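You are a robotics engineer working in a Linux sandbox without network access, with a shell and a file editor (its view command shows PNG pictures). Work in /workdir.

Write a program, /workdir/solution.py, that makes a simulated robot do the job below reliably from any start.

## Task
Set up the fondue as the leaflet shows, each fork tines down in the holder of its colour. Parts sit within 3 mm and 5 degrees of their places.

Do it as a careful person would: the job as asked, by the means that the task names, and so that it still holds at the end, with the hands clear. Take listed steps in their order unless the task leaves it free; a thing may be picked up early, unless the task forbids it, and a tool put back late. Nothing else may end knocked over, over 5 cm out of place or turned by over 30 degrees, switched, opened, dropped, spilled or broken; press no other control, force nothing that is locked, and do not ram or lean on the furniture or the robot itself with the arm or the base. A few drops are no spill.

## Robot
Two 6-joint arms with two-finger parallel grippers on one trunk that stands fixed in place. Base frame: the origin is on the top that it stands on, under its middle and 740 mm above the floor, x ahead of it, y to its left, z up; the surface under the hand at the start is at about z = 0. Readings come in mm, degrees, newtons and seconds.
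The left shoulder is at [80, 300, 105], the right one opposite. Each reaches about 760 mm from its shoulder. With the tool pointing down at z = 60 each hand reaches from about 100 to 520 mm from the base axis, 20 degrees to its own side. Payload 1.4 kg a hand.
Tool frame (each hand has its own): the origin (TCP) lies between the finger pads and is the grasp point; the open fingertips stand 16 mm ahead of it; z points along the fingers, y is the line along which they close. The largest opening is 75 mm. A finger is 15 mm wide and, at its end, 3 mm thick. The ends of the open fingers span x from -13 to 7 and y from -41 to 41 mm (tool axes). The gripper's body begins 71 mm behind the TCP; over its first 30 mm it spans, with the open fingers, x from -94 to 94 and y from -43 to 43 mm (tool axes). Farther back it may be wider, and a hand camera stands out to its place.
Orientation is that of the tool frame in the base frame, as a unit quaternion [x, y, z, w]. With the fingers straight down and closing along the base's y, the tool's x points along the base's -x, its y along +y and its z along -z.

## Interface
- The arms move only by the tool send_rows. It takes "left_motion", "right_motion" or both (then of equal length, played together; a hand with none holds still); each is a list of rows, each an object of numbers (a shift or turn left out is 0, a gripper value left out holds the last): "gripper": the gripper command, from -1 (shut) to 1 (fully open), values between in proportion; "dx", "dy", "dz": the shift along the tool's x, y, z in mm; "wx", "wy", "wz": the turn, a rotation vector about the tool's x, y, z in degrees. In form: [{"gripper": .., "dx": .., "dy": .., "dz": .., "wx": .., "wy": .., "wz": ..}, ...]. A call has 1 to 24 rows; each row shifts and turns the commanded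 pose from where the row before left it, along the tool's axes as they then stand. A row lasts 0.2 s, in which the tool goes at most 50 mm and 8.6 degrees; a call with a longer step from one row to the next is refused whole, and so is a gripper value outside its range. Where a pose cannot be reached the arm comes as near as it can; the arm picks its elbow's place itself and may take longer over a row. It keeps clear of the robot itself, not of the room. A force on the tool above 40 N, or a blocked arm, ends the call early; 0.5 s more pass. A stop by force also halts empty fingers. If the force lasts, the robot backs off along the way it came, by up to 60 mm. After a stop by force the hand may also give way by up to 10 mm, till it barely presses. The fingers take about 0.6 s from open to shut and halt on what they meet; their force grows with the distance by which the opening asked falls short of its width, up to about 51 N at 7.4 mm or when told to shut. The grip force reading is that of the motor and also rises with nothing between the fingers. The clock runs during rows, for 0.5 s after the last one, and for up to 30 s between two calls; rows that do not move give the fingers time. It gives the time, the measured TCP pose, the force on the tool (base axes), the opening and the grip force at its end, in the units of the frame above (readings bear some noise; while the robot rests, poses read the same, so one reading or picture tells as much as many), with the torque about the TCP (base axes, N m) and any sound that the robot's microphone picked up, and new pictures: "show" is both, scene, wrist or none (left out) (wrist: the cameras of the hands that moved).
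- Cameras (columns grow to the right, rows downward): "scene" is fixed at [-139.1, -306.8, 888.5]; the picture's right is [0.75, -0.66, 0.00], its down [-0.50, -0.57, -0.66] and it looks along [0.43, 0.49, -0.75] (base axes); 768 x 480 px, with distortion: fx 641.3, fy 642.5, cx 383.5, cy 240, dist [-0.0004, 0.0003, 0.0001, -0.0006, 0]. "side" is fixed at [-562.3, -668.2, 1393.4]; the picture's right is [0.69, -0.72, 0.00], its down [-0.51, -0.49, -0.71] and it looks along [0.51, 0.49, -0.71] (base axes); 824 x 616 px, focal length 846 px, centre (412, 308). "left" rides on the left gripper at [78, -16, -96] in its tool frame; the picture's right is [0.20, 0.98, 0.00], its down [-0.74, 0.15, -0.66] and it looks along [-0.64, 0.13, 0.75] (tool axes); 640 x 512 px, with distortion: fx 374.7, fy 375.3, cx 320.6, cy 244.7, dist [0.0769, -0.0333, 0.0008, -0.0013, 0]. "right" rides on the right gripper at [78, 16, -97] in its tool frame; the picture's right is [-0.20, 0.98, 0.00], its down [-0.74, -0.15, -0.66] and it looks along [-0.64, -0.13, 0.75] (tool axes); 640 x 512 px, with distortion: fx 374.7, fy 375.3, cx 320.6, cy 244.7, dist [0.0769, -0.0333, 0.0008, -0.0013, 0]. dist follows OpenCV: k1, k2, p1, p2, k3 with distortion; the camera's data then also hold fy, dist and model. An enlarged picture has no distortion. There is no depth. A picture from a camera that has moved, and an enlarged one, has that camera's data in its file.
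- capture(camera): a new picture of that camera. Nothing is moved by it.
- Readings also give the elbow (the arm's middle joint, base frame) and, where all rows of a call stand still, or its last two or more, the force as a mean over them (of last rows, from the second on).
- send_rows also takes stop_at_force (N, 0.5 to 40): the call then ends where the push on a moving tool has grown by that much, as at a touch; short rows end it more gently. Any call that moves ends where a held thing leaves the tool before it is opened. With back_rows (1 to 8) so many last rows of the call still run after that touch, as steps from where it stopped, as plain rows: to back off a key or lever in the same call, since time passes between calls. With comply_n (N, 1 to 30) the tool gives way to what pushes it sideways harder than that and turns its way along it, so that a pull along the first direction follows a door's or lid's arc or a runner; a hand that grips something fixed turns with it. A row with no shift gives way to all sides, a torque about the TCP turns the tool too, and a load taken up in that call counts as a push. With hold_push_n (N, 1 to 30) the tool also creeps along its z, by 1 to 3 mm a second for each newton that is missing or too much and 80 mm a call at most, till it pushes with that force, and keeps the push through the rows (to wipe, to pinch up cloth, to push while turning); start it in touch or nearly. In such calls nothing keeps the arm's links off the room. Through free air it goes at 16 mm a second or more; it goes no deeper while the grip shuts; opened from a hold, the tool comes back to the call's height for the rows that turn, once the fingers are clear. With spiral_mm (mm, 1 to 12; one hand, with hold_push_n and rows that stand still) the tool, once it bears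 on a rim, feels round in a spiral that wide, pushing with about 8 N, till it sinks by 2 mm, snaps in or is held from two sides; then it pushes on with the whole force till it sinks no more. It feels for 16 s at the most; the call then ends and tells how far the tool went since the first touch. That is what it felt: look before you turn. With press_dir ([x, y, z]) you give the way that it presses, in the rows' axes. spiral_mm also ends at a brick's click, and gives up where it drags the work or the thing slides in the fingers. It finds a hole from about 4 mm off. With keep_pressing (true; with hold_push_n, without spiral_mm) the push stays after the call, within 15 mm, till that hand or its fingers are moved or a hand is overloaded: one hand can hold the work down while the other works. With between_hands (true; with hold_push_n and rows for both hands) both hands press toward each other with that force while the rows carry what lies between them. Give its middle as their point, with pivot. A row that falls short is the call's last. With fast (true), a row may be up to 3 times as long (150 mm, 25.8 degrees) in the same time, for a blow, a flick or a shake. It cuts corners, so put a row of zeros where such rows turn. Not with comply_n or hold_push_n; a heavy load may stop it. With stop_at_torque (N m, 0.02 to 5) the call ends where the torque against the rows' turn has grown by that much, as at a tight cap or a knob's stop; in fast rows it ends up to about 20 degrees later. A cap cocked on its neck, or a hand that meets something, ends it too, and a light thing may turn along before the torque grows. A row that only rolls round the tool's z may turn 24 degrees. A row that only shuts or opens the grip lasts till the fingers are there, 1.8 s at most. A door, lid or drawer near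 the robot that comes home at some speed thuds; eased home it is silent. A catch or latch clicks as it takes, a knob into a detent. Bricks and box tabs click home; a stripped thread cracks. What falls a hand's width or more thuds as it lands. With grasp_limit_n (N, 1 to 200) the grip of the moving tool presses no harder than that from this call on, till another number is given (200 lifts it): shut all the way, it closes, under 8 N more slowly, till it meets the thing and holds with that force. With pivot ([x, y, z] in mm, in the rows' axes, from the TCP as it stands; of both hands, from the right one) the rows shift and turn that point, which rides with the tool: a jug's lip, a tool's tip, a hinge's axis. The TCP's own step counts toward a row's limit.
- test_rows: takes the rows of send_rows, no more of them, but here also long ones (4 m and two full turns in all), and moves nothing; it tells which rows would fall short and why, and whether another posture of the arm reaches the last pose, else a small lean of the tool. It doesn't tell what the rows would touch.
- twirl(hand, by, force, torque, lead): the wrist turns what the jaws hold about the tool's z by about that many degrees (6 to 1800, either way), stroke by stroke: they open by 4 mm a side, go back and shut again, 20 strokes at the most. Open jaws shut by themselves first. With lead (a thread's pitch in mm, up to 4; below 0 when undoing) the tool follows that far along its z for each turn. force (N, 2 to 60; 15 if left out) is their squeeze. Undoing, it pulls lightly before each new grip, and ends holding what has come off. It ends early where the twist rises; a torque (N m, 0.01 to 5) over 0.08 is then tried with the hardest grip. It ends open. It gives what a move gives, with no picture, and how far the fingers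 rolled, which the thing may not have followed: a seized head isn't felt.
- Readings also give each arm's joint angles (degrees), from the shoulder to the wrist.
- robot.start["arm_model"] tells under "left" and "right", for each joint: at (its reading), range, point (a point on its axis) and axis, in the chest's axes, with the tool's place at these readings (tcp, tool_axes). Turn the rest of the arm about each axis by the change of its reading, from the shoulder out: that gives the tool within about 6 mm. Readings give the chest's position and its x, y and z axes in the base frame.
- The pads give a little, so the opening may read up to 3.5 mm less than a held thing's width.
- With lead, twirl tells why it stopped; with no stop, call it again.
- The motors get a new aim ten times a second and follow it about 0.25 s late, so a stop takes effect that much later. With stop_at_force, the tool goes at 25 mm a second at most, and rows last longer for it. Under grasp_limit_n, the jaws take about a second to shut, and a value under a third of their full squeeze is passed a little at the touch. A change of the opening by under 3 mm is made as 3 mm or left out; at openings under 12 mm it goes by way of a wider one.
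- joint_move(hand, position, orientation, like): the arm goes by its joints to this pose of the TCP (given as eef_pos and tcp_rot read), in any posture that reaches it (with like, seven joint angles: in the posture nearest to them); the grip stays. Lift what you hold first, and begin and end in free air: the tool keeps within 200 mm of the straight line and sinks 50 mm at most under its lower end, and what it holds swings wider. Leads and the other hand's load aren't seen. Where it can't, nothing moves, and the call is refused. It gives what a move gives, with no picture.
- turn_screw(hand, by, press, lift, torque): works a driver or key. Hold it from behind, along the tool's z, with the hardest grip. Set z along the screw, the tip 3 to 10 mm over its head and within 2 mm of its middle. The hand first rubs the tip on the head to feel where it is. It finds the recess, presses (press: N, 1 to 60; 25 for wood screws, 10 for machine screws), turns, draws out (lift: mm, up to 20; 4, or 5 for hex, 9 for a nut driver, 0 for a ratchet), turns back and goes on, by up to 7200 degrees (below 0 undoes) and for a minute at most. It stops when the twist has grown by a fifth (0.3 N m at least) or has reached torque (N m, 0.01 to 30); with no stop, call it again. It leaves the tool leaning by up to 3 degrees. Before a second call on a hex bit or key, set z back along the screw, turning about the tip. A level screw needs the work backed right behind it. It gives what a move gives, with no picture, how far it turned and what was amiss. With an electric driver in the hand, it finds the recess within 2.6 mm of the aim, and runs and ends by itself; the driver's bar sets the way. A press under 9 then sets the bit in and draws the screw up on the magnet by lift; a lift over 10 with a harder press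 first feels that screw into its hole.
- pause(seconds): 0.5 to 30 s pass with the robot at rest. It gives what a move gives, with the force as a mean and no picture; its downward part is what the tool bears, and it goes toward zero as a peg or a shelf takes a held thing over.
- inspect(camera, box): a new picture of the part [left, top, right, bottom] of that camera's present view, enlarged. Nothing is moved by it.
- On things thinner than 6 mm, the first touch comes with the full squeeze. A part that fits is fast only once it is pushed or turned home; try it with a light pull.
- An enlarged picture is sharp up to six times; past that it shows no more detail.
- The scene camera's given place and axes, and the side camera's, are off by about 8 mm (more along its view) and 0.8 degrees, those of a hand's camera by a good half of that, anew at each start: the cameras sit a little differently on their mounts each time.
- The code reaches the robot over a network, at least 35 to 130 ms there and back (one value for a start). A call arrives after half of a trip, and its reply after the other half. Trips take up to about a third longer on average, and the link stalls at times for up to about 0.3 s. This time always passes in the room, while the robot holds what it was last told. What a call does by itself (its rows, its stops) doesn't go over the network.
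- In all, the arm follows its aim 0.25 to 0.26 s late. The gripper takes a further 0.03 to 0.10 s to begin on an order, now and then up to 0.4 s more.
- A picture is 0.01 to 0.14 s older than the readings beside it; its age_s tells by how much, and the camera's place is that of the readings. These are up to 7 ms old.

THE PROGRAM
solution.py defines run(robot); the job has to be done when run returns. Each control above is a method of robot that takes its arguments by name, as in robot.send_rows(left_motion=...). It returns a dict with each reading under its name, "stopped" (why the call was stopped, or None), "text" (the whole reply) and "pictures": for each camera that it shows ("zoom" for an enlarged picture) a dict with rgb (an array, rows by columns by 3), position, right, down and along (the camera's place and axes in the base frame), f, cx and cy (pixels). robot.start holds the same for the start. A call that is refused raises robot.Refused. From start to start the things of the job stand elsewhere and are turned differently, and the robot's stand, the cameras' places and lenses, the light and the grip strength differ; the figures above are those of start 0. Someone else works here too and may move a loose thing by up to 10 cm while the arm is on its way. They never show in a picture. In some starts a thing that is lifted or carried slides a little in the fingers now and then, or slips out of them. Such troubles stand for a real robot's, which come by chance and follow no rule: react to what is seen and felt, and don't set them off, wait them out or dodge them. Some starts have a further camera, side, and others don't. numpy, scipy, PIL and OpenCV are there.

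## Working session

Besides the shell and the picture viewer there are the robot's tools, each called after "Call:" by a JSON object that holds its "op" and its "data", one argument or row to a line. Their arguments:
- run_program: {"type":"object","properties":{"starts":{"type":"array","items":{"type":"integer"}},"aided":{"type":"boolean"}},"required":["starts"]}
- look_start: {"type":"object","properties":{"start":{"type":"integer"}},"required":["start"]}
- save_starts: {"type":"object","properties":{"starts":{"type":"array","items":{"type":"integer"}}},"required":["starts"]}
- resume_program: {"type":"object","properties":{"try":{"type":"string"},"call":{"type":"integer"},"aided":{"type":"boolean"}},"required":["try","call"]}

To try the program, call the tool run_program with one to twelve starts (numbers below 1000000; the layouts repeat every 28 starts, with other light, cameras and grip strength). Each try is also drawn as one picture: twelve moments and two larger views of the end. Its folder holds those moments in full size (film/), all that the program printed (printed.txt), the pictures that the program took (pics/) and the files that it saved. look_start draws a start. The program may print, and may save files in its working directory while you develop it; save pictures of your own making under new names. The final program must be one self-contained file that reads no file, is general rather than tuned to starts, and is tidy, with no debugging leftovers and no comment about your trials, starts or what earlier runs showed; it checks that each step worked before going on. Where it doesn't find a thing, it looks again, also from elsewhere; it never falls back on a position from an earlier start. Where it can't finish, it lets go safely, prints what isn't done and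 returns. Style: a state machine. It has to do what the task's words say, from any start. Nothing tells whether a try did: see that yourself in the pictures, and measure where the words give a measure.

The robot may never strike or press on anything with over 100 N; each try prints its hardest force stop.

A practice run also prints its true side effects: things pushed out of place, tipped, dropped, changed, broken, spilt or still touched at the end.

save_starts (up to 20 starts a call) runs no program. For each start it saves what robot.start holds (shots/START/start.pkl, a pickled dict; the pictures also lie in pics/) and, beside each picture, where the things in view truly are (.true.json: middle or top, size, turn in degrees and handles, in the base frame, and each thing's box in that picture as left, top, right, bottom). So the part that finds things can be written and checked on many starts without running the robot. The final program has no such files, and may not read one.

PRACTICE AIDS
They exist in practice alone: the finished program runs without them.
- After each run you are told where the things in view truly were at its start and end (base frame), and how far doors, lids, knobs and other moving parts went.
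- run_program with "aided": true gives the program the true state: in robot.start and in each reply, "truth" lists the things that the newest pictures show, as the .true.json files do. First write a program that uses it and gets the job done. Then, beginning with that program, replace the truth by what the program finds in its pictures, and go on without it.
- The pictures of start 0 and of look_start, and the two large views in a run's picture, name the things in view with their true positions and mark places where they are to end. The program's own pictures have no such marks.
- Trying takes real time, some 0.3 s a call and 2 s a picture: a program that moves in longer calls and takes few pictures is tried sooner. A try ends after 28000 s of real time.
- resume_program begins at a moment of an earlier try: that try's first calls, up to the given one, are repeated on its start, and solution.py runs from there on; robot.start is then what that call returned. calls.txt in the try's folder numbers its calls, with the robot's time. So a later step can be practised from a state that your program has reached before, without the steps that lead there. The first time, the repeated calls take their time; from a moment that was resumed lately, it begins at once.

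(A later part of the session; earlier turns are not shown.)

Call:
{"op": "run_program", "data": {
  "starts": [444,445,446,447,448,449,450,451,452,453,455,466]
}}

```text
start 444: the program ran to its end; ended at 1112 s after 851 calls; force stops 0; side effects: none; picture: runs/037_start444/film.png
truly, at the start (base frame, mm): fondue slate middle [380.0, 204.0, 34.0], turned 91.0 degrees; blue fondue fork middle [442.0, -4.0, 15.0], turned 8.0 degrees; yellow fondue fork middle [371.0, -14.0, 15.0], turned 8.0 degrees; green fondue fork middle [478.0, 1.0, 15.0], turned 8.0 degrees; white fondue fork middle [406.0, -9.0, 15.0], turned 8.0 degrees; fondue burner middle [264.0, 372.0, 16.0], turned 49.0 degrees; flame ring middle [309.0, 470.0, 6.0], turned 48.0 degrees; pot stand middle [528.0, 430.0, 36.0], turned -90.0 degrees; fondue pot middle [602.0, -53.0, 28.0], turned -90.0 degrees; splash guard middle [529.0, -180.0, 12.0], turned -87.0 degrees; fondue lid middle [225.0, -61.0, 15.0], turned 21.0 degrees; new cone middle [288.0, -286.0, 17.0], turned -90.0 degrees; crank nut middle [236.0, -406.0, 125.0], turned -90.0 degrees; bridge bar middle [236.0, -406.0, 93.0], turned -90.0 degrees; leaflet middle [449.0, -497.0, 133.0], turned -110.0 degrees; coffee mill middle [236.0, -406.0, 63.0], turned -90.0 degrees
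truly, at the end (base frame, mm): fondue slate middle [380.0, 204.0, 34.0], turned 91.0 degrees; blue fondue fork middle [438.0, 289.0, 93.0], turned -45.0 degrees; yellow fondue fork middle [399.0, 284.0, 93.0], turned -141.0 degrees; green fondue fork middle [362.0, 288.0, 93.0], turned -51.0 degrees; white fondue fork middle [322.0, 289.0, 93.0], turned -7.0 degrees; fondue burner middle [380.0, 178.0, 30.0], turned 95.0 degrees; flame ring middle [381.0, 179.0, 43.0], turned 91.0 degrees; pot stand middle [380.0, 179.0, 50.0], turned -149.0 degrees; fondue pot middle [380.0, 178.0, 106.0], turned -90.0 degrees; splash guard middle [380.0, 178.0, 139.0], turned 121.0 degrees; fondue lid middle [380.0, 178.0, 161.0], turned 143.0 degrees; crank nut middle [236.0, -406.0, 125.0], turned -90.0 degrees; mill crank middle [196.0, -406.0, 121.0], turned -180.0 degrees; bridge bar middle [236.0, -406.0, 93.0], turned -90.0 degrees; coffee mill middle [236.0, -406.0, 63.0], turned -90.0 degrees; new cone middle [288.0, -286.0, 17.0], turned -90.0 degrees
Setback in place: the pot is not in its seat
The fondue is set up.

start 445: the program ran to its end; ended at 951 s after 749 calls; force stops 0; side effects: none; picture: runs/037_start445/film.png
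truly, at the start (base frame, mm): fondue slate middle [387.0, 184.0, 34.0], turned 0.0 degrees; blue fondue fork middle [461.0, 5.0, 15.0], turned 4.0 degrees; yellow fondue fork middle [389.0, 0.0, 15.0], turned 4.0 degrees; green fondue fork middle [497.0, 8.0, 15.0], turned 4.0 degrees; white fondue fork middle [425.0, 2.0, 15.0], turned 4.0 degrees; fondue burner middle [311.0, 434.0, 16.0], turned 138.0 degrees; flame ring middle [279.0, 325.0, 6.0], turned -142.0 degrees; pot stand middle [517.0, 385.0, 36.0], turned -99.0 degrees; fondue pot middle [602.0, -53.0, 28.0], turned -90.0 degrees; splash guard middle [443.0, -170.0, 12.0], turned -26.0 degrees; fondue lid middle [281.0, -157.0, 15.0], turned 115.0 degrees; new cone middle [288.0, -286.0, 17.0], turned -90.0 degrees; crank nut middle [236.0, -406.0, 125.0], turned -90.0 degrees; bridge bar middle [236.0, -406.0, 93.0], turned -90.0 degrees; leaflet middle [448.0, -496.0, 133.0], turned -110.0 degrees; coffee mill middle [236.0, -406.0, 63.0], turned -90.0 degrees
truly, at the end (base frame, mm): fondue slate middle [387.0, 184.0, 34.0], turned 0.0 degrees; blue fondue fork middle [468.0, 124.0, 93.0], turned 173.0 degrees; yellow fondue fork middle [472.0, 169.0, 93.0], turned 5.0 degrees; green fondue fork middle [466.0, 200.0, 92.0], turned 155.0 degrees; white fondue fork middle [465.0, 244.0, 92.0], turned 58.0 degrees; fondue burner middle [362.0, 184.0, 30.0], turned 60.0 degrees; flame ring middle [363.0, 183.0, 43.0], turned 135.0 degrees; pot stand middle [362.0, 183.0, 50.0], turned -120.0 degrees; fondue pot middle [361.0, 183.0, 106.0], turned 1.0 degrees; splash guard middle [361.0, 183.0, 139.0], turned -31.0 degrees; fondue lid middle [361.0, 183.0, 161.0], turned -169.0 degrees; crank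 nut middle [236.0, -406.0, 125.0], turned -90.0 degrees; mill crank middle [196.0, -406.0, 121.0], turned -180.0 degrees; bridge bar middle [236.0, -406.0, 93.0], turned -90.0 degrees; coffee mill middle [236.0, -406.0, 63.0], turned -90.0 degrees; new cone middle [288.0, -286.0, 17.0], turned -90.0 degrees
Setback in place: stopped in row 5 (left hand): the held thing left the tool; the commanded pose is now the measured one
The fondue is set up.

start 446: the program ran to its end; ended at 254 s after 156 calls; force stops 1, the hardest at 40 N; side effects: none; picture: runs/037_start446/film.png
truly, at the start (base frame, mm): fondue slate middle [366.0, 216.0, 34.0], turned -17.0 degrees; blue fondue fork middle [453.0, -2.0, 15.0], turned -4.0 degrees; yellow fondue fork middle [381.0, 3.0, 15.0], turned -4.0 degrees; green fondue fork middle [489.0, -5.0, 15.0], turned -4.0 degrees; white fondue fork middle [417.0, 0.0, 15.0], turned -4.0 degrees; fondue burner middle [386.0, 521.0, 16.0], turned 20.0 degrees; flame ring middle [396.0, 413.0, 6.0], turned 66.0 degrees; pot stand middle [537.0, 427.0, 36.0], turned -70.0 degrees; fondue pot middle [598.0, -54.0, 28.0], turned -89.0 degrees; splash guard middle [504.0, -191.0, 12.0], turned -94.0 degrees; fondue lid middle [240.0, -29.0, 15.0], turned -137.0 degrees; new cone middle [288.0, -286.0, 17.0], turned -90.0 degrees; crank nut middle [236.0, -406.0, 125.0], turned -90.0 degrees; bridge bar middle [236.0, -406.0, 93.0], turned -90.0 degrees; leaflet middle [448.0, -496.0, 133.0], turned -110.0 degrees; coffee mill middle [236.0, -406.0, 63.0], turned -90.0 degrees
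truly, at the end (base frame, mm): fondue slate middle [366.0, 216.0, 34.0], turned -17.0 degrees; blue fondue fork middle [453.0, -2.0, 15.0], turned -4.0 degrees; yellow fondue fork middle [381.0, 3.0, 15.0], turned -4.0 degrees; green fondue fork middle [489.0, -5.0, 15.0], turned -4.0 degrees; white fondue fork middle [417.0, 0.0, 15.0], turned -4.0 degrees; fondue burner middle [342.0, 224.0, 30.0], turned -44.0 degrees; flame ring middle [396.0, 413.0, 6.0], turned 66.0 degrees; pot stand middle [481.0, 442.0, 44.0], turned 26.0 degrees; fondue pot middle [598.0, -54.0, 28.0], turned -89.0 degrees; splash guard middle [504.0, -191.0, 12.0], turned -94.0 degrees; fondue lid middle [240.0, -29.0, 15.0], turned -137.0 degrees; crank nut middle [236.0, -406.0, 125.0], turned -90.0 degrees; mill crank middle [196.0, -406.0, 121.0], turned -180.0 degrees; bridge bar middle [236.0, -406.0, 93.0], turned -90.0 degrees; coffee mill middle [236.0, -406.0, 63.0], turned -90.0 degrees; new cone middle [288.0, -286.0, 17.0], turned -90.0 degrees
Setback in place: stopped in row 1 (left hand): the force on the tool passed its limit at 40 N (the readings are from after the stop); the commanded pose is now the measured one
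Setback in place: the burner is not in the hand as it should be
Setback in place: the burner is not in the hand as it should be
Setback in set_down: the burner is not in the hand as it should be
Setback in place: the burner or its seat is not where it was
Setback in place: the burner is not in the hand as it should be
Setback in place: the burner is not in the hand as it should be
Setback in set_down: the burner is not in the hand as it should be
Setback in place: the burner is not in the hand as it should be
Setback in place: the burner is not in the hand as it should be
Not done: burner, flame ring, stand, pot, splash guard, lid, blue fork, yellow fork, green fork, white fork

start 447: the program ran to its end; ended at 1131 s after 859 calls; force stops 0; side effects: none; picture: runs/037_start447/film.png
truly, at the start (base frame, mm): fondue slate middle [447.0, 227.0, 34.0], turned -90.0 degrees; blue fondue fork middle [382.0, -4.0, 15.0], turned -5.0 degrees; yellow fondue fork middle [311.0, 3.0, 15.0], turned -5.0 degrees; green fondue fork middle [418.0, -7.0, 15.0], turned -5.0 degrees; white fondue fork middle [347.0, 0.0, 15.0], turned -5.0 degrees; fondue burner middle [274.0, 180.0, 16.0], turned 96.0 degrees; flame ring middle [256.0, 310.0, 6.0], turned 91.0 degrees; pot stand middle [423.0, 441.0, 36.0], turned -81.0 degrees; fondue pot middle [602.0, -53.0, 28.0], turned -90.0 degrees; splash guard middle [502.0, -184.0, 12.0], turned -95.0 degrees; fondue lid middle [240.0, -136.0, 15.0], turned -9.0 degrees; new cone middle [288.0, -286.0, 17.0], turned -90.0 degrees; crank nut middle [236.0, -406.0, 125.0], turned -90.0 degrees; bridge bar middle [236.0, -406.0, 93.0], turned -90.0 degrees; leaflet middle [447.0, -497.0, 133.0], turned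 -110.0 degrees; coffee mill middle [236.0, -406.0, 63.0], turned -90.0 degrees
truly, at the end (base frame, mm): fondue slate middle [447.0, 227.0, 34.0], turned -90.0 degrees; blue fondue fork middle [390.0, 141.0, 93.0], turned -127.0 degrees; yellow fondue fork middle [428.0, 141.0, 93.0], turned -157.0 degrees; green fondue fork middle [463.0, 142.0, 93.0], turned 143.0 degrees; white fondue fork middle [504.0, 141.0, 93.0], turned -180.0 degrees; fondue burner middle [447.0, 253.0, 30.0], turned 126.0 degrees; flame ring middle [447.0, 252.0, 43.0], turned 0.0 degrees; pot stand middle [447.0, 252.0, 50.0], turned -90.0 degrees; fondue pot middle [448.0, 251.0, 106.0], turned -90.0 degrees; splash guard middle [448.0, 251.0, 139.0], turned -45.0 degrees; fondue lid middle [448.0, 252.0, 161.0], turned 35.0 degrees; crank nut middle [236.0, -406.0, 125.0], turned -90.0 degrees; mill crank middle [196.0, -406.0, 121.0], turned -180.0 degrees; bridge bar middle [236.0, -406.0, 93.0], turned -90.0 degrees; coffee mill middle [236.0, -406.0, 63.0], turned -90.0 degrees; new cone middle [288.0, -286.0, 17.0], turned -90.0 degrees
Setback in place: the pot is not in its seat
Setback in pick: stopped in row 6 (left hand): the held thing left the tool; the commanded pose is now the measured one
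The fondue is set up.

start 448: the program ran to its end; ended at 1037 s after 730 calls; force stops 0; side effects: none; picture: runs/037_start448/film.png
truly, at the start (base frame, mm): fondue slate middle [423.0, 213.0, 34.0], turned -94.0 degrees; blue fondue fork middle [449.0, -1.0, 15.0], turned 2.0 degrees; yellow fondue fork middle [377.0, -3.0, 15.0], turned 2.0 degrees; green fondue fork middle [485.0, 0.0, 15.0], turned 2.0 degrees; white fondue fork middle [413.0, -2.0, 15.0], turned 2.0 degrees; fondue burner middle [271.0, 310.0, 16.0], turned -168.0 degrees; flame ring middle [287.0, 451.0, 6.0], turned 90.0 degrees; pot stand middle [493.0, 435.0, 36.0], turned -92.0 degrees; fondue pot middle [602.0, -53.0, 28.0], turned -90.0 degrees; splash guard middle [508.0, -186.0, 12.0], turned -91.0 degrees; fondue lid middle [287.0, -15.0, 15.0], turned 153.0 degrees; leaflet middle [448.0, -497.0, 133.0], turned -110.0 degrees; leaflet middle [694.0, 232.0, 133.0], turned -109.0 degrees; fork rest middle [432.0, -9.0, 6.0], turned -88.0 degrees
truly, at the end (base frame, mm): fondue slate middle [423.0, 213.0, 34.0], turned -94.0 degrees; blue fondue fork middle [362.0, 132.0, 92.0], turned -146.0 degrees; yellow fondue fork middle [401.0, 130.0, 93.0], turned -131.0 degrees; green fondue fork middle [436.0, 126.0, 93.0], turned -176.0 degrees; white fondue fork middle [474.0, 123.0, 93.0], turned -138.0 degrees; fondue burner middle [425.0, 238.0, 30.0], turned 156.0 degrees; flame ring middle [426.0, 239.0, 43.0], turned 41.0 degrees; pot stand middle [425.0, 238.0, 50.0], turned -94.0 degrees; fondue pot middle [425.0, 238.0, 106.0], turned 85.0 degrees; splash guard middle [425.0, 238.0, 139.0], turned -50.0 degrees; fondue lid middle [426.0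, 238.0, 161.0], turned 163.0 degrees; leaflet middle [448.0, -497.0, 133.0], turned -110.0 degrees
The fondue is set up.

start 449: the program ran to its end; ended at 874 s after 647 calls; force stops 0; side effects: none; picture: runs/037_start449/film.png
truly, at the start (base frame, mm): fondue slate middle [359.0, 401.0, 34.0], turned -164.0 degrees; blue fondue fork middle [448.0, 199.0, 15.0], turned 0.0 degrees; yellow fondue fork middle [376.0, 199.0, 15.0], turned 0.0 degrees; green fondue fork middle [484.0, 199.0, 15.0], turned 0.0 degrees; white fondue fork middle [412.0, 199.0, 15.0], turned 0.0 degrees; fondue burner middle [289.0, 599.0, 16.0], turned -119.0 degrees; flame ring middle [381.0, 589.0, 6.0], turned -56.0 degrees; pot stand middle [537.0, 627.0, 36.0], turned -70.0 degrees; fondue pot middle [602.0, 147.0, 28.0], turned -90.0 degrees; splash guard middle [533.0, 16.0, 12.0], turned -90.0 degrees; fondue lid middle [257.0, 167.0, 15.0], turned -99.0 degrees; crank nut middle [236.0, -206.0, 125.0], turned -90.0 degrees; bridge bar middle [236.0, -206.0, 93.0], turned -90.0 degrees; leaflet middle [444.0, -296.0, 133.0], turned -109.0 degrees; mill crank middle [196.0, -206.0, 121.0], turned -180.0 degrees; coffee mill middle [236.0, -206.0, 63.0], turned -90.0 degrees
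truly, at the end (base frame, mm): fondue slate middle [359.0, 401.0, 34.0], turned -164.0 degrees; blue fondue fork middle [263.0, 429.0, 93.0], turned -178.0 degrees; yellow fondue fork middle [272.0, 394.0, 93.0], turned 172.0 degrees; green fondue fork middle [282.0, 358.0, 93.0], turned 145.0 degrees; white fondue fork middle [293.0, 322.0, 93.0], turned 154.0 degrees; fondue burner middle [384.0, 408.0, 30.0], turned -88.0 degrees; flame ring middle [383.0, 408.0, 43.0], turned -119.0 degrees; pot stand middle [383.0, 408.0, 50.0], turned -44.0 degrees; fondue pot middle [383.0, 409.0, 106.0], turned 17.0 degrees; splash guard middle [383.0, 409.0, 139.0], turned -43.0 degrees; fondue lid middle [383.0, 409.0, 161.0], turned 8.0 degrees; crank nut middle [236.0, -206.0, 125.0], turned -90.0 degrees; mill crank middle [196.0, -206.0, 121.0], turned -180.0 degrees; bridge bar middle [236.0, -206.0, 93.0], turned -90.0 degrees; leaflet middle [444.0, -296.0, 133.0], turned -109.0 degrees; coffee mill middle [236.0, -206.0, 63.0], turned -90.0 degrees
The fondue is set up.

start 450: the program ran to its end; ended at 1067 s after 772 calls; force stops 0; side effects: none; picture: runs/037_start450/film.png
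truly, at the start (base frame, mm): fondue slate middle [316.0, 226.0, 34.0], turned 9.0 degrees; blue fondue fork middle [453.0, -18.0, 15.0], turned -8.0 degrees; yellow fondue fork middle [381.0, -8.0, 15.0], turned -8.0 degrees; green fondue fork middle [488.0, -23.0, 15.0], turned -8.0 degrees; white fondue fork middle [417.0, -13.0, 15.0], turned -8.0 degrees; fondue burner middle [348.0, 506.0, 16.0], turned -87.0 degrees; flame ring middle [342.0, 409.0, 6.0], turned 108.0 degrees; pot stand middle [531.0, 418.0, 36.0], turned -71.0 degrees; fondue pot middle [601.0, -62.0, 28.0], turned -90.0 degrees; splash guard middle [516.0, -191.0, 12.0], turned -93.0 degrees; fondue lid middle [230.0, -63.0, 15.0], turned -64.0 degrees; new cone middle [288.0, -286.0, 17.0], turned -90.0 degrees; crank nut middle [236.0, -406.0, 125.0], turned -90.0 degrees; bridge bar middle [236.0, -406.0, 93.0], turned -90.0 degrees; leaflet middle [446.0, -497.0, 133.0], turned -110.0 degrees; coffee mill middle [236.0, -406.0, 63.0], turned -90.0 degrees
truly, at the end (base frame, mm): fondue slate middle [316.0, 226.0, 34.0], turned 9.0 degrees; blue fondue fork middle [406.0, 179.0, 93.0], turned 180.0 degrees; yellow fondue fork middle [401.0, 224.0, 93.0], turned 16.0 degrees; green fondue fork middle [397.0, 259.0, 92.0], turned -65.0 degrees; white fondue fork middle [386.0, 299.0, 92.0], turned 23.0 degrees; fondue burner middle [291.0, 222.0, 30.0], turned 118.0 degrees; flame ring middle [291.0, 222.0, 43.0], turned 55.0 degrees; pot stand middle [291.0, 221.0, 50.0], turned -111.0 degrees; fondue pot middle [291.0, 221.0, 106.0], turned 9.0 degrees; splash guard middle [291.0, 221.0, 139.0], turned 9.0 degrees; fondue lid middle [291.0, 221.0, 161.0], turned -25.0 degrees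; crank nut middle [236.0, -406.0, 125.0], turned -90.0 degrees; mill crank middle [196.0, -406.0, 121.0], turned -180.0 degrees; bridge bar middle [236.0, -406.0, 93.0], turned -90.0 degrees; coffee mill middle [236.0, -406.0, 63.0], turned -90.0 degrees; new cone middle [288.0, -286.0, 17.0], turned -90.0 degrees
Setback in place: stopped in row 8 (left hand): the held thing left the tool; the commanded pose is now the measured one
The fondue is set up.

start 451: the program ran to its end; ended at 1057 s after 764 calls; force stops 0; side effects: none; picture: runs/037_start451/film.png
truly, at the start (base frame, mm): fondue slate middle [447.0, 227.0, 34.0], turned -90.0 degrees; blue fondue fork middle [370.0, -9.0, 15.0], turned 5.0 degrees; yellow fondue fork middle [299.0, -14.0, 15.0], turned 5.0 degrees; green fondue fork middle [406.0, -6.0, 15.0], turned 5.0 degrees; white fondue fork middle [335.0, -11.0, 15.0], turned 5.0 degrees; fondue burner middle [289.0, 264.0, 16.0], turned 47.0 degrees; flame ring middle [331.0, 412.0, 6.0], turned -74.0 degrees; pot stand middle [461.0, 460.0, 36.0], turned -85.0 degrees; fondue pot middle [589.0, -56.0, 28.0], turned -92.0 degrees; splash guard middle [538.0, -191.0, 12.0], turned -93.0 degrees; fondue lid middle [349.0, -189.0, 15.0], turned 60.0 degrees; new cone middle [288.0, -286.0, 17.0], turned -90.0 degrees; crank nut middle [236.0, -406.0, 125.0], turned -90.0 degrees; bridge bar middle [236.0, -406.0, 93.0], turned -90.0 degrees; leaflet middle [445.0, -496.0, 133.0], turned -109.0 degrees; coffee mill middle [236.0, -406.0, 63.0], turned -90.0 degrees
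truly, at the end (base frame, mm): fondue slate middle [447.0, 227.0, 34.0], turned -90.0 degrees; blue fondue fork middle [393.0, 143.0, 93.0], turned -127.0 degrees; yellow fondue fork middle [430.0, 148.0, 93.0], turned -44.0 degrees; green fondue fork middle [469.0, 145.0, 93.0], turned -84.0 degrees; white fondue fork middle [501.0, 142.0, 93.0], turned 178.0 degrees; fondue burner middle [447.0, 252.0, 30.0], turned 78.0 degrees; flame ring middle [447.0, 252.0, 43.0], turned 180.0 degrees; pot stand middle [447.0, 252.0, 50.0], turned 150.0 degrees; fondue pot middle [446.0, 253.0, 106.0], turned -91.0 degrees; splash guard middle [446.0, 253.0, 139.0], turned 179.0 degrees; fondue lid middle [447.0, 253.0, 161.0], turned 92.0 degrees; crank nut middle [236.0, -406.0, 125.0], turned -90.0 degrees; mill crank middle [196.0, -406.0, 121.0], turned -180.0 degrees; bridge bar middle [236.0, -406.0, 93.0], turned -90.0 degrees; coffee mill middle [236.0, -406.0, 63.0], turned -90.0 degrees; new cone middle [288.0, -286.0, 17.0], turned -90.0 degrees
The fondue is set up.

start 452: the program ran to its end; ended at 1044 s after 794 calls; force stops 0; side effects: none; picture: runs/037_start452/film.png
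truly, at the start (base frame, mm): fondue slate middle [447.0, 227.0, 34.0], turned -90.0 degrees; blue fondue fork middle [403.0, -15.0, 15.0], turned -9.0 degrees; yellow fondue fork middle [332.0, -4.0, 15.0], turned -9.0 degrees; green fondue fork middle [439.0, -21.0, 15.0], turned -9.0 degrees; white fondue fork middle [367.0, -10.0, 15.0], turned -9.0 degrees; fondue burner middle [287.0, 148.0, 16.0], turned 111.0 degrees; flame ring middle [253.0, 329.0, 6.0], turned 90.0 degrees; pot stand middle [463.0, 448.0, 36.0], turned -78.0 degrees; fondue pot middle [602.0, -53.0, 28.0], turned -90.0 degrees; splash guard middle [504.0, -178.0, 12.0], turned -88.0 degrees; fondue lid middle [309.0, -201.0, 15.0], turned -23.0 degrees; new cone middle [288.0, -286.0, 17.0], turned -90.0 degrees; bridge bar middle [236.0, -406.0, 93.0], turned -90.0 degrees; leaflet middle [448.0, -496.0, 133.0], turned -110.0 degrees; coffee mill middle [236.0, -406.0, 63.0], turned -90.0 degrees; mill crank middle [196.0, -406.0, 121.0], turned -180.0 degrees
truly, at the end (base frame, mm): fondue slate middle [447.0, 227.0, 34.0], turned -90.0 degrees; blue fondue fork middle [393.0, 142.0, 92.0], turned -127.0 degrees; yellow fondue fork middle [430.0, 142.0, 92.0], turned -150.0 degrees; green fondue fork middle [469.0, 146.0, 93.0], turned -67.0 degrees; white fondue fork middle [503.0, 141.0, 93.0], turned 179.0 degrees; fondue burner middle [447.0, 252.0, 30.0], turned 172.0 degrees; flame ring middle [447.0, 252.0, 43.0], turned 0.0 degrees; pot stand middle [447.0, 252.0, 50.0], turned -90.0 degrees; fondue pot middle [448.0, 252.0, 106.0], turned 91.0 degrees; splash guard middle [448.0, 252.0, 139.0], turned 122.0 degrees; fondue lid middle [448.0, 252.0, 161.0], turned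 26.0 degrees; mill crank middle [196.0, -406.0, 121.0], turned -180.0 degrees; bridge bar middle [236.0, -406.0, 93.0], turned -90.0 degrees; coffee mill middle [236.0, -406.0, 63.0], turned -90.0 degrees; new cone middle [288.0, -286.0, 17.0], turned -90.0 degrees; leaflet middle [448.0, -496.0, 133.0], turned -110.0 degrees
Setback in pick: the lid is not where it was
The fondue is set up.

start 453: the program ran to its end; ended at 1192 s after 859 calls; force stops 0; side effects: none; picture: runs/037_start453/film.png
truly, at the start (base frame, mm): fondue slate middle [275.0, 172.0, 34.0], turned 8.0 degrees; blue fondue fork middle [394.0, -71.0, 15.0], turned -9.0 degrees; yellow fondue fork middle [323.0, -59.0, 15.0], turned -9.0 degrees; green fondue fork middle [429.0, -77.0, 15.0], turned -9.0 degrees; white fondue fork middle [358.0, -65.0, 15.0], turned -9.0 degrees; fondue burner middle [181.0, 321.0, 16.0], turned 164.0 degrees; flame ring middle [348.0, 374.0, 6.0], turned 98.0 degrees; pot stand middle [476.0, 387.0, 36.0], turned -81.0 degrees; fondue pot middle [550.0, -105.0, 28.0], turned -90.0 degrees; splash guard middle [486.0, -239.0, 12.0], turned -85.0 degrees; fondue lid middle [211.0, -93.0, 15.0], turned 58.0 degrees; fork rest middle [376.0, -75.0, 6.0], turned -99.0 degrees; new cone middle [238.0, -336.0, 17.0], turned -90.0 degrees; leaflet middle [612.0, 176.0, 133.0], turned -94.0 degrees; crank nut middle [186.0, -456.0, 125.0], turned -90.0 degrees; bridge bar middle [186.0, -456.0, 93.0], turned -90.0 degrees
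truly, at the end (base frame, mm): fondue slate middle [275.0, 172.0, 34.0], turned 8.0 degrees; blue fondue fork middle [362.0, 124.0, 93.0], turned 145.0 degrees; yellow fondue fork middle [361.0, 163.0, 93.0], turned -119.0 degrees; green fondue fork middle [351.0, 199.0, 92.0], turned 136.0 degrees; white fondue fork middle [348.0, 245.0, 93.0], turned -39.0 degrees; fondue burner middle [251.0, 169.0, 30.0], turned -159.0 degrees; flame ring middle [251.0, 169.0, 43.0], turned 8.0 degrees; pot stand middle [251.0, 169.0, 50.0], turned 128.0 degrees; fondue pot middle [252.0, 170.0, 106.0], turned 8.0 degrees; splash guard middle [252.0, 170.0, 139.0], turned 87.0 degrees; fondue lid middle [252.0, 169.0, 161.0], turned 155.0 degrees; crank nut middle [186.0, -456.0, 125.0], turned -90.0 degrees; bridge bar middle [186.0, -456.0, 93.0], turned -90.0 degrees; mill crank middle [146.0, -456.0, 121.0], turned -180.0 degrees; new cone middle [238.0, -336.0, 17.0], turned -90.0 degrees; coffee mill middle [186.0, -456.0, 63.0], turned -90.0 degrees
Setback in pick: stopped in row 7 (left hand): the held thing left the tool; the commanded pose is now the measured one
Setback in place: stopped in row 9 (left hand): the held thing left the tool; the commanded pose is now the measured one
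Setback in pick: stopped in row 6 (left hand): the held thing left the tool; the commanded pose is now the measured one
The fondue is set up.

start 455: the program ran to its end; ended at 934 s after 677 calls; force stops 0; side effects: none; picture: runs/037_start455/film.png
truly, at the start (base frame, mm): fondue slate middle [354.0, 184.0, 34.0], turned -177.0 degrees; blue fondue fork middle [393.0, -19.0, 15.0], turned 12.0 degrees; yellow fondue fork middle [323.0, -34.0, 15.0], turned 12.0 degrees; green fondue fork middle [429.0, -11.0, 15.0], turned 12.0 degrees; white fondue fork middle [358.0, -27.0, 15.0], turned 12.0 degrees; fondue burner middle [349.0, 333.0, 16.0], turned 33.0 degrees; flame ring middle [234.0, 528.0, 6.0], turned 26.0 degrees; pot stand middle [475.0, 412.0, 36.0], turned -99.0 degrees; fondue pot middle [552.0, -53.0, 28.0], turned -90.0 degrees; splash guard middle [503.0, -184.0, 12.0], turned -95.0 degrees; fondue lid middle [103.0, 92.0, 15.0], turned 19.0 degrees; new cone middle [238.0, -286.0, 17.0], turned -90.0 degrees; fork rest middle [378.0, -29.0, 6.0], turned -78.0 degrees; leaflet middle [644.0, 232.0, 133.0], turned -109.0 degrees; leaflet middle [394.0, -496.0, 133.0], turned -109.0 degrees; bridge bar middle [186.0, -406.0, 93.0], turned -90.0 degrees
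truly, at the end (base frame, mm): fondue slate middle [354.0, 184.0, 34.0], turned -177.0 degrees; blue fondue fork middle [267.0, 234.0, 92.0], turned 151.0 degrees; yellow fondue fork middle [271.0, 195.0, 93.0], turned -153.0 degrees; green fondue fork middle [273.0, 157.0, 93.0], turned -154.0 degrees; white fondue fork middle [276.0, 119.0, 93.0], turned -139.0 degrees; fondue burner middle [379.0, 185.0, 30.0], turned 20.0 degrees; flame ring middle [379.0, 184.0, 43.0], turned -132.0 degrees; pot stand middle [379.0, 186.0, 50.0], turned -177.0 degrees; fondue pot middle [379.0, 185.0, 106.0], turned 4.0 degrees; splash guard middle [379.0, 185.0, 139.0], turned 107.0 degrees; fondue lid middle [379.0, 185.0, 161.0], turned 125.0 degrees; crank nut middle [186.0, -406.0, 125.0], turned -90.0 degrees; bridge bar middle [186.0, -406.0, 93.0], turned -90.0 degrees; mill crank middle [146.0, -406.0, 121.0], turned -180.0 degrees; leaflet middle [394.0, -496.0, 133.0], turned -109.0 degrees; new cone middle [238.0, -286.0, 17.0], turned -90.0 degrees
The fondue is set up.

start 466: the program ran to its end; ended at 1031 s after 788 calls; force stops 0; side effects: none; picture: runs/037_start466/film.png
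truly, at the start (base frame, mm): fondue slate middle [340.0, 247.0, 34.0], turned 81.0 degrees; blue fondue fork middle [351.0, -13.0, 15.0], turned 7.0 degrees; yellow fondue fork middle [280.0, -22.0, 15.0], turned 7.0 degrees; green fondue fork middle [387.0, -9.0, 15.0], turned 7.0 degrees; white fondue fork middle [315.0, -18.0, 15.0], turned 7.0 degrees; fondue burner middle [237.0, 508.0, 16.0], turned -56.0 degrees; flame ring middle [355.0, 420.0, 6.0], turned -38.0 degrees; pot stand middle [537.0, 427.0, 36.0], turned -70.0 degrees; fondue pot middle [591.0, -64.0, 28.0], turned -90.0 degrees; splash guard middle [522.0, -188.0, 12.0], turned -90.0 degrees; fondue lid middle [312.0, -192.0, 15.0], turned -43.0 degrees; new cone middle [288.0, -286.0, 17.0], turned -90.0 degrees; crank nut middle [236.0, -406.0, 125.0], turned -90.0 degrees; bridge bar middle [236.0, -406.0, 93.0], turned -90.0 degrees; leaflet middle [444.0, -496.0, 133.0], turned -109.0 degrees; coffee mill middle [236.0, -406.0, 63.0], turned -90.0 degrees
truly, at the end (base frame, mm): fondue slate middle [340.0, 247.0, 34.0], turned 81.0 degrees; blue fondue fork middle [409.0, 315.0, 92.0], turned -176.0 degrees; yellow fondue fork middle [373.0, 329.0, 92.0], turned -24.0 degrees; green fondue fork middle [336.0, 334.0, 92.0], turned -29.0 degrees; white fondue fork middle [298.0, 340.0, 92.0], turned -28.0 degrees; fondue burner middle [337.0, 221.0, 30.0], turned -124.0 degrees; flame ring middle [337.0, 221.0, 43.0], turned -54.0 degrees; pot stand middle [336.0, 222.0, 50.0], turned -39.0 degrees; fondue pot middle [337.0, 222.0, 106.0], turned -99.0 degrees; splash guard middle [337.0, 222.0, 139.0], turned 127.0 degrees; fondue lid middle [338.0, 222.0, 161.0], turned 9.0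 degrees; crank nut middle [236.0, -406.0, 125.0], turned -90.0 degrees; mill crank middle [196.0, -406.0, 121.0], turned -180.0 degrees; bridge bar middle [236.0, -406.0, 93.0], turned -90.0 degrees; coffee mill middle [236.0, -406.0, 63.0], turned -90.0 degrees; new cone middle [288.0, -286.0, 17.0], turned -90.0 degrees
The fondue is set up.
```

View /workdir/runs/037_start446/film.png

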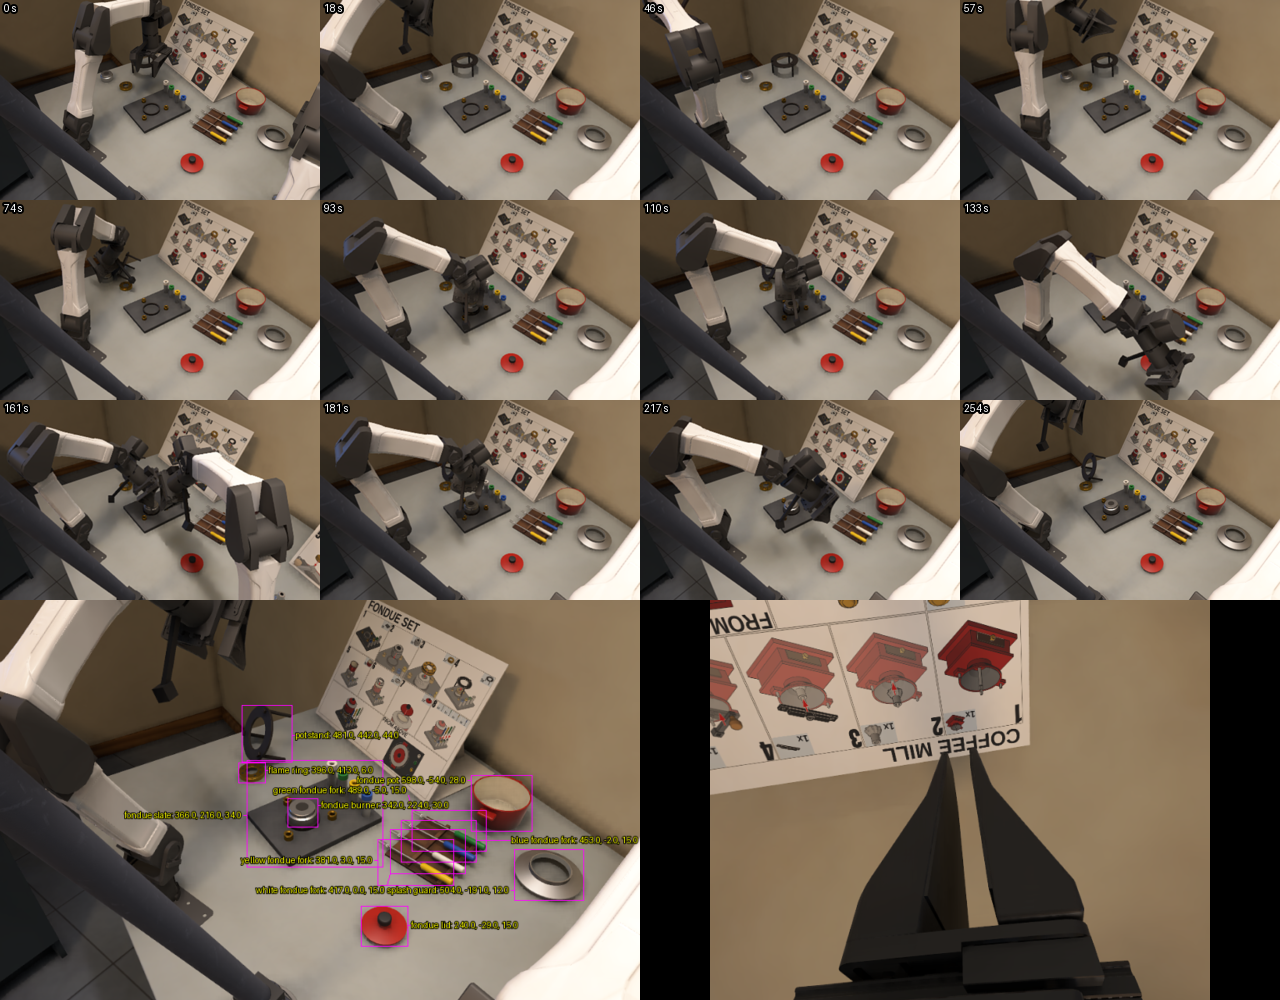

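```bash
cd /workdir/runs/037_start446; cut -c1-170 calls.txt | sed -n 25,100p; ls pics | tr '\n' ' '; ls film
```

```text
25 29.3 s pause
26 29.3 s capture
27 37.2 s send_rows
28 38.3 s pause
29 38.4 s capture
30 46.0 s send_rows
31 47.1 s pause
32 47.1 s capture
33 51.8 s send_rows
34 52.9 s pause
35 52.9 s capture
36 57.4 s send_rows
37 62.4 s send_rows
38 63.5 s pause
39 63.5 s capture
40 65.1 s send_rows
41 66.0 s send_rows
42 66.8 s send_rows
43 67.6 s send_rows
44 68.7 s pause
45 68.8 s capture
46 70.6 s send_rows
47 71.5 s send_rows
48 72.5 s send_rows
49 73.2 s send_rows
50 74.3 s pause
51 74.4 s capture
52 75.4 s send_rows
53 76.2 s send_rows
54 76.9 s send_rows
55 78.7 s send_rows
56 80.7 s send_rows
57 81.8 s pause
58 81.8 s capture
59 87.6 s send_rows
60 88.7 s pause
61 88.8 s capture
62 90.0 s send_rows
63 91.0 s send_rows
64 91.8 s send_rows
65 92.8 s pause
66 92.9 s capture
67 93.9 s send_rows
68 94.7 s send_rows
69 95.5 s send_rows
70 96.2 s send_rows
71 97.0 s send_rows
72 97.8 s send_rows
73 98.9 s pause
74 98.9 s capture
75 100.3 s send_rows
76 101.0 s send_rows
77 102.0 s send_rows
78 103.2 s send_rows
79 104.2 s send_rows
80 106.0 s send_rows
81 107.1 s pause
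82 107.2 s capture
83 108.2 s capture
84 109.9 s send_rows
85 110.9 s send_rows
86 112.7 s send_rows
87 113.8 s pause
88 113.8 s capture
89 114.5 s capture
90 116.1 s send_rows
91 117.1 s send_rows
92 125.8 s send_rows
93 130.0 s send_rows
94 131.1 s pause
95 131.2 s capture
96 131.6 s capture
97 132.9 s send_rows
98 133.9 s send_rows
99 139.8 s send_rows
100 141.3 s send_rows
000_left.json 000_left.png 000_right.json 000_right.png 000_scene.json 000_scene.png 000_side.json 000_side.png 007_left.json 007_left.png 010_left.json 010_left.png 014_left.json 014_left.png 018_right.json 018_right.png 022_right.json 022_right.png 025_right.json 025_right.png 030_left.json 030_left.png 034_left.json 034_left.png 038_left.json 038_left.png 042_left.json 042_left.png 048_left.json 048_left.png 055_left.json 055_left.png 062_left.json 062_left.png 070_left.json 070_left.png 074_left.json 074_left.png 080_left.json 080_left.png 089_left.json 089_left.png 098_left.json 098_left.png 099_left.json 099_left.png 105_left.json 105_left.png 106_left.json 106_left.png 114_left.json 114_left.png 115_left.json 115_left.png 123_left.json 123_left.png 124_left.json 124_left.png 129_zoom.json 129_zoom.png 134_zoom.json 134_zoom.png 144_left.json 144_left.png 145_left.json 145_left.png 150_left.json 150_left.png 151_left.json 151_left.png 159_left.json 159_left.png 160_left.json 160_left.png 167_left.json 167_left.png 168_left.json 168_left.png 173_left.json 173_left.png 174_left.json 174_left.png 180_left.json 180_left.png 181_left.json 181_left.png 00_0s.png
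01_18s.png
02_46s.png
03_57s.png
04_74s.png
05_93s.png
06_110s.png
07_133s.png
08_161s.png
09_181s.png
10_217s.png
11_254s.png
```

```bash
cd /workdir/runs/037_start446; cat ../../dev/mont.py; python - <<'E'
import cv2,numpy as np
names=['030','034','038','042','048','055','062','070','074','080','089','098']
ims=[]
for n in names:
    im=cv2.imread(f'pics/{n}_left.png'); im=(255*(im/255.)**0.7).astype('uint8'); im=cv2.resize(im,(427,341)); cv2.putText(im,n,(5,20),0,.7,(0,255,255),2); ims.append(im)
cv2.imwrite('/workdir/view/a.png',np.vstack([np.hstack(ims[i:i+4]) for i in(0,4,8)]))
E
```

```text
import sys,glob,numpy as np,cv2
def mont(ims,out,cols=3,scale=1.0,labels=None):
    ims=[cv2.resize(i,None,fx=scale,fy=scale,interpolation=cv2.INTER_AREA) if scale!=1 else i.copy() for i in ims]
    h=max(i.shape[0] for i in ims);w=max(i.shape[1] for i in ims)
    rows=(len(ims)+cols-1)//cols
    M=np.zeros((rows*h,cols*w,3),np.uint8)
    for k,i in enumerate(ims):
        i=np.ascontiguousarray(i)
        if labels: cv2.putText(i,str(labels[k]),(3,14),0,.5,(255,255,0),1)
        M[k//cols*h:k//cols*h+i.shape[0],k%cols*w:k%cols*w+i.shape[1]]=i
    cv2.imwrite('/workdir/view/'+out+'.png',M[...,::-1])
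def last(): return sorted(glob.glob('/workdir/runs/*'))[-1]
```

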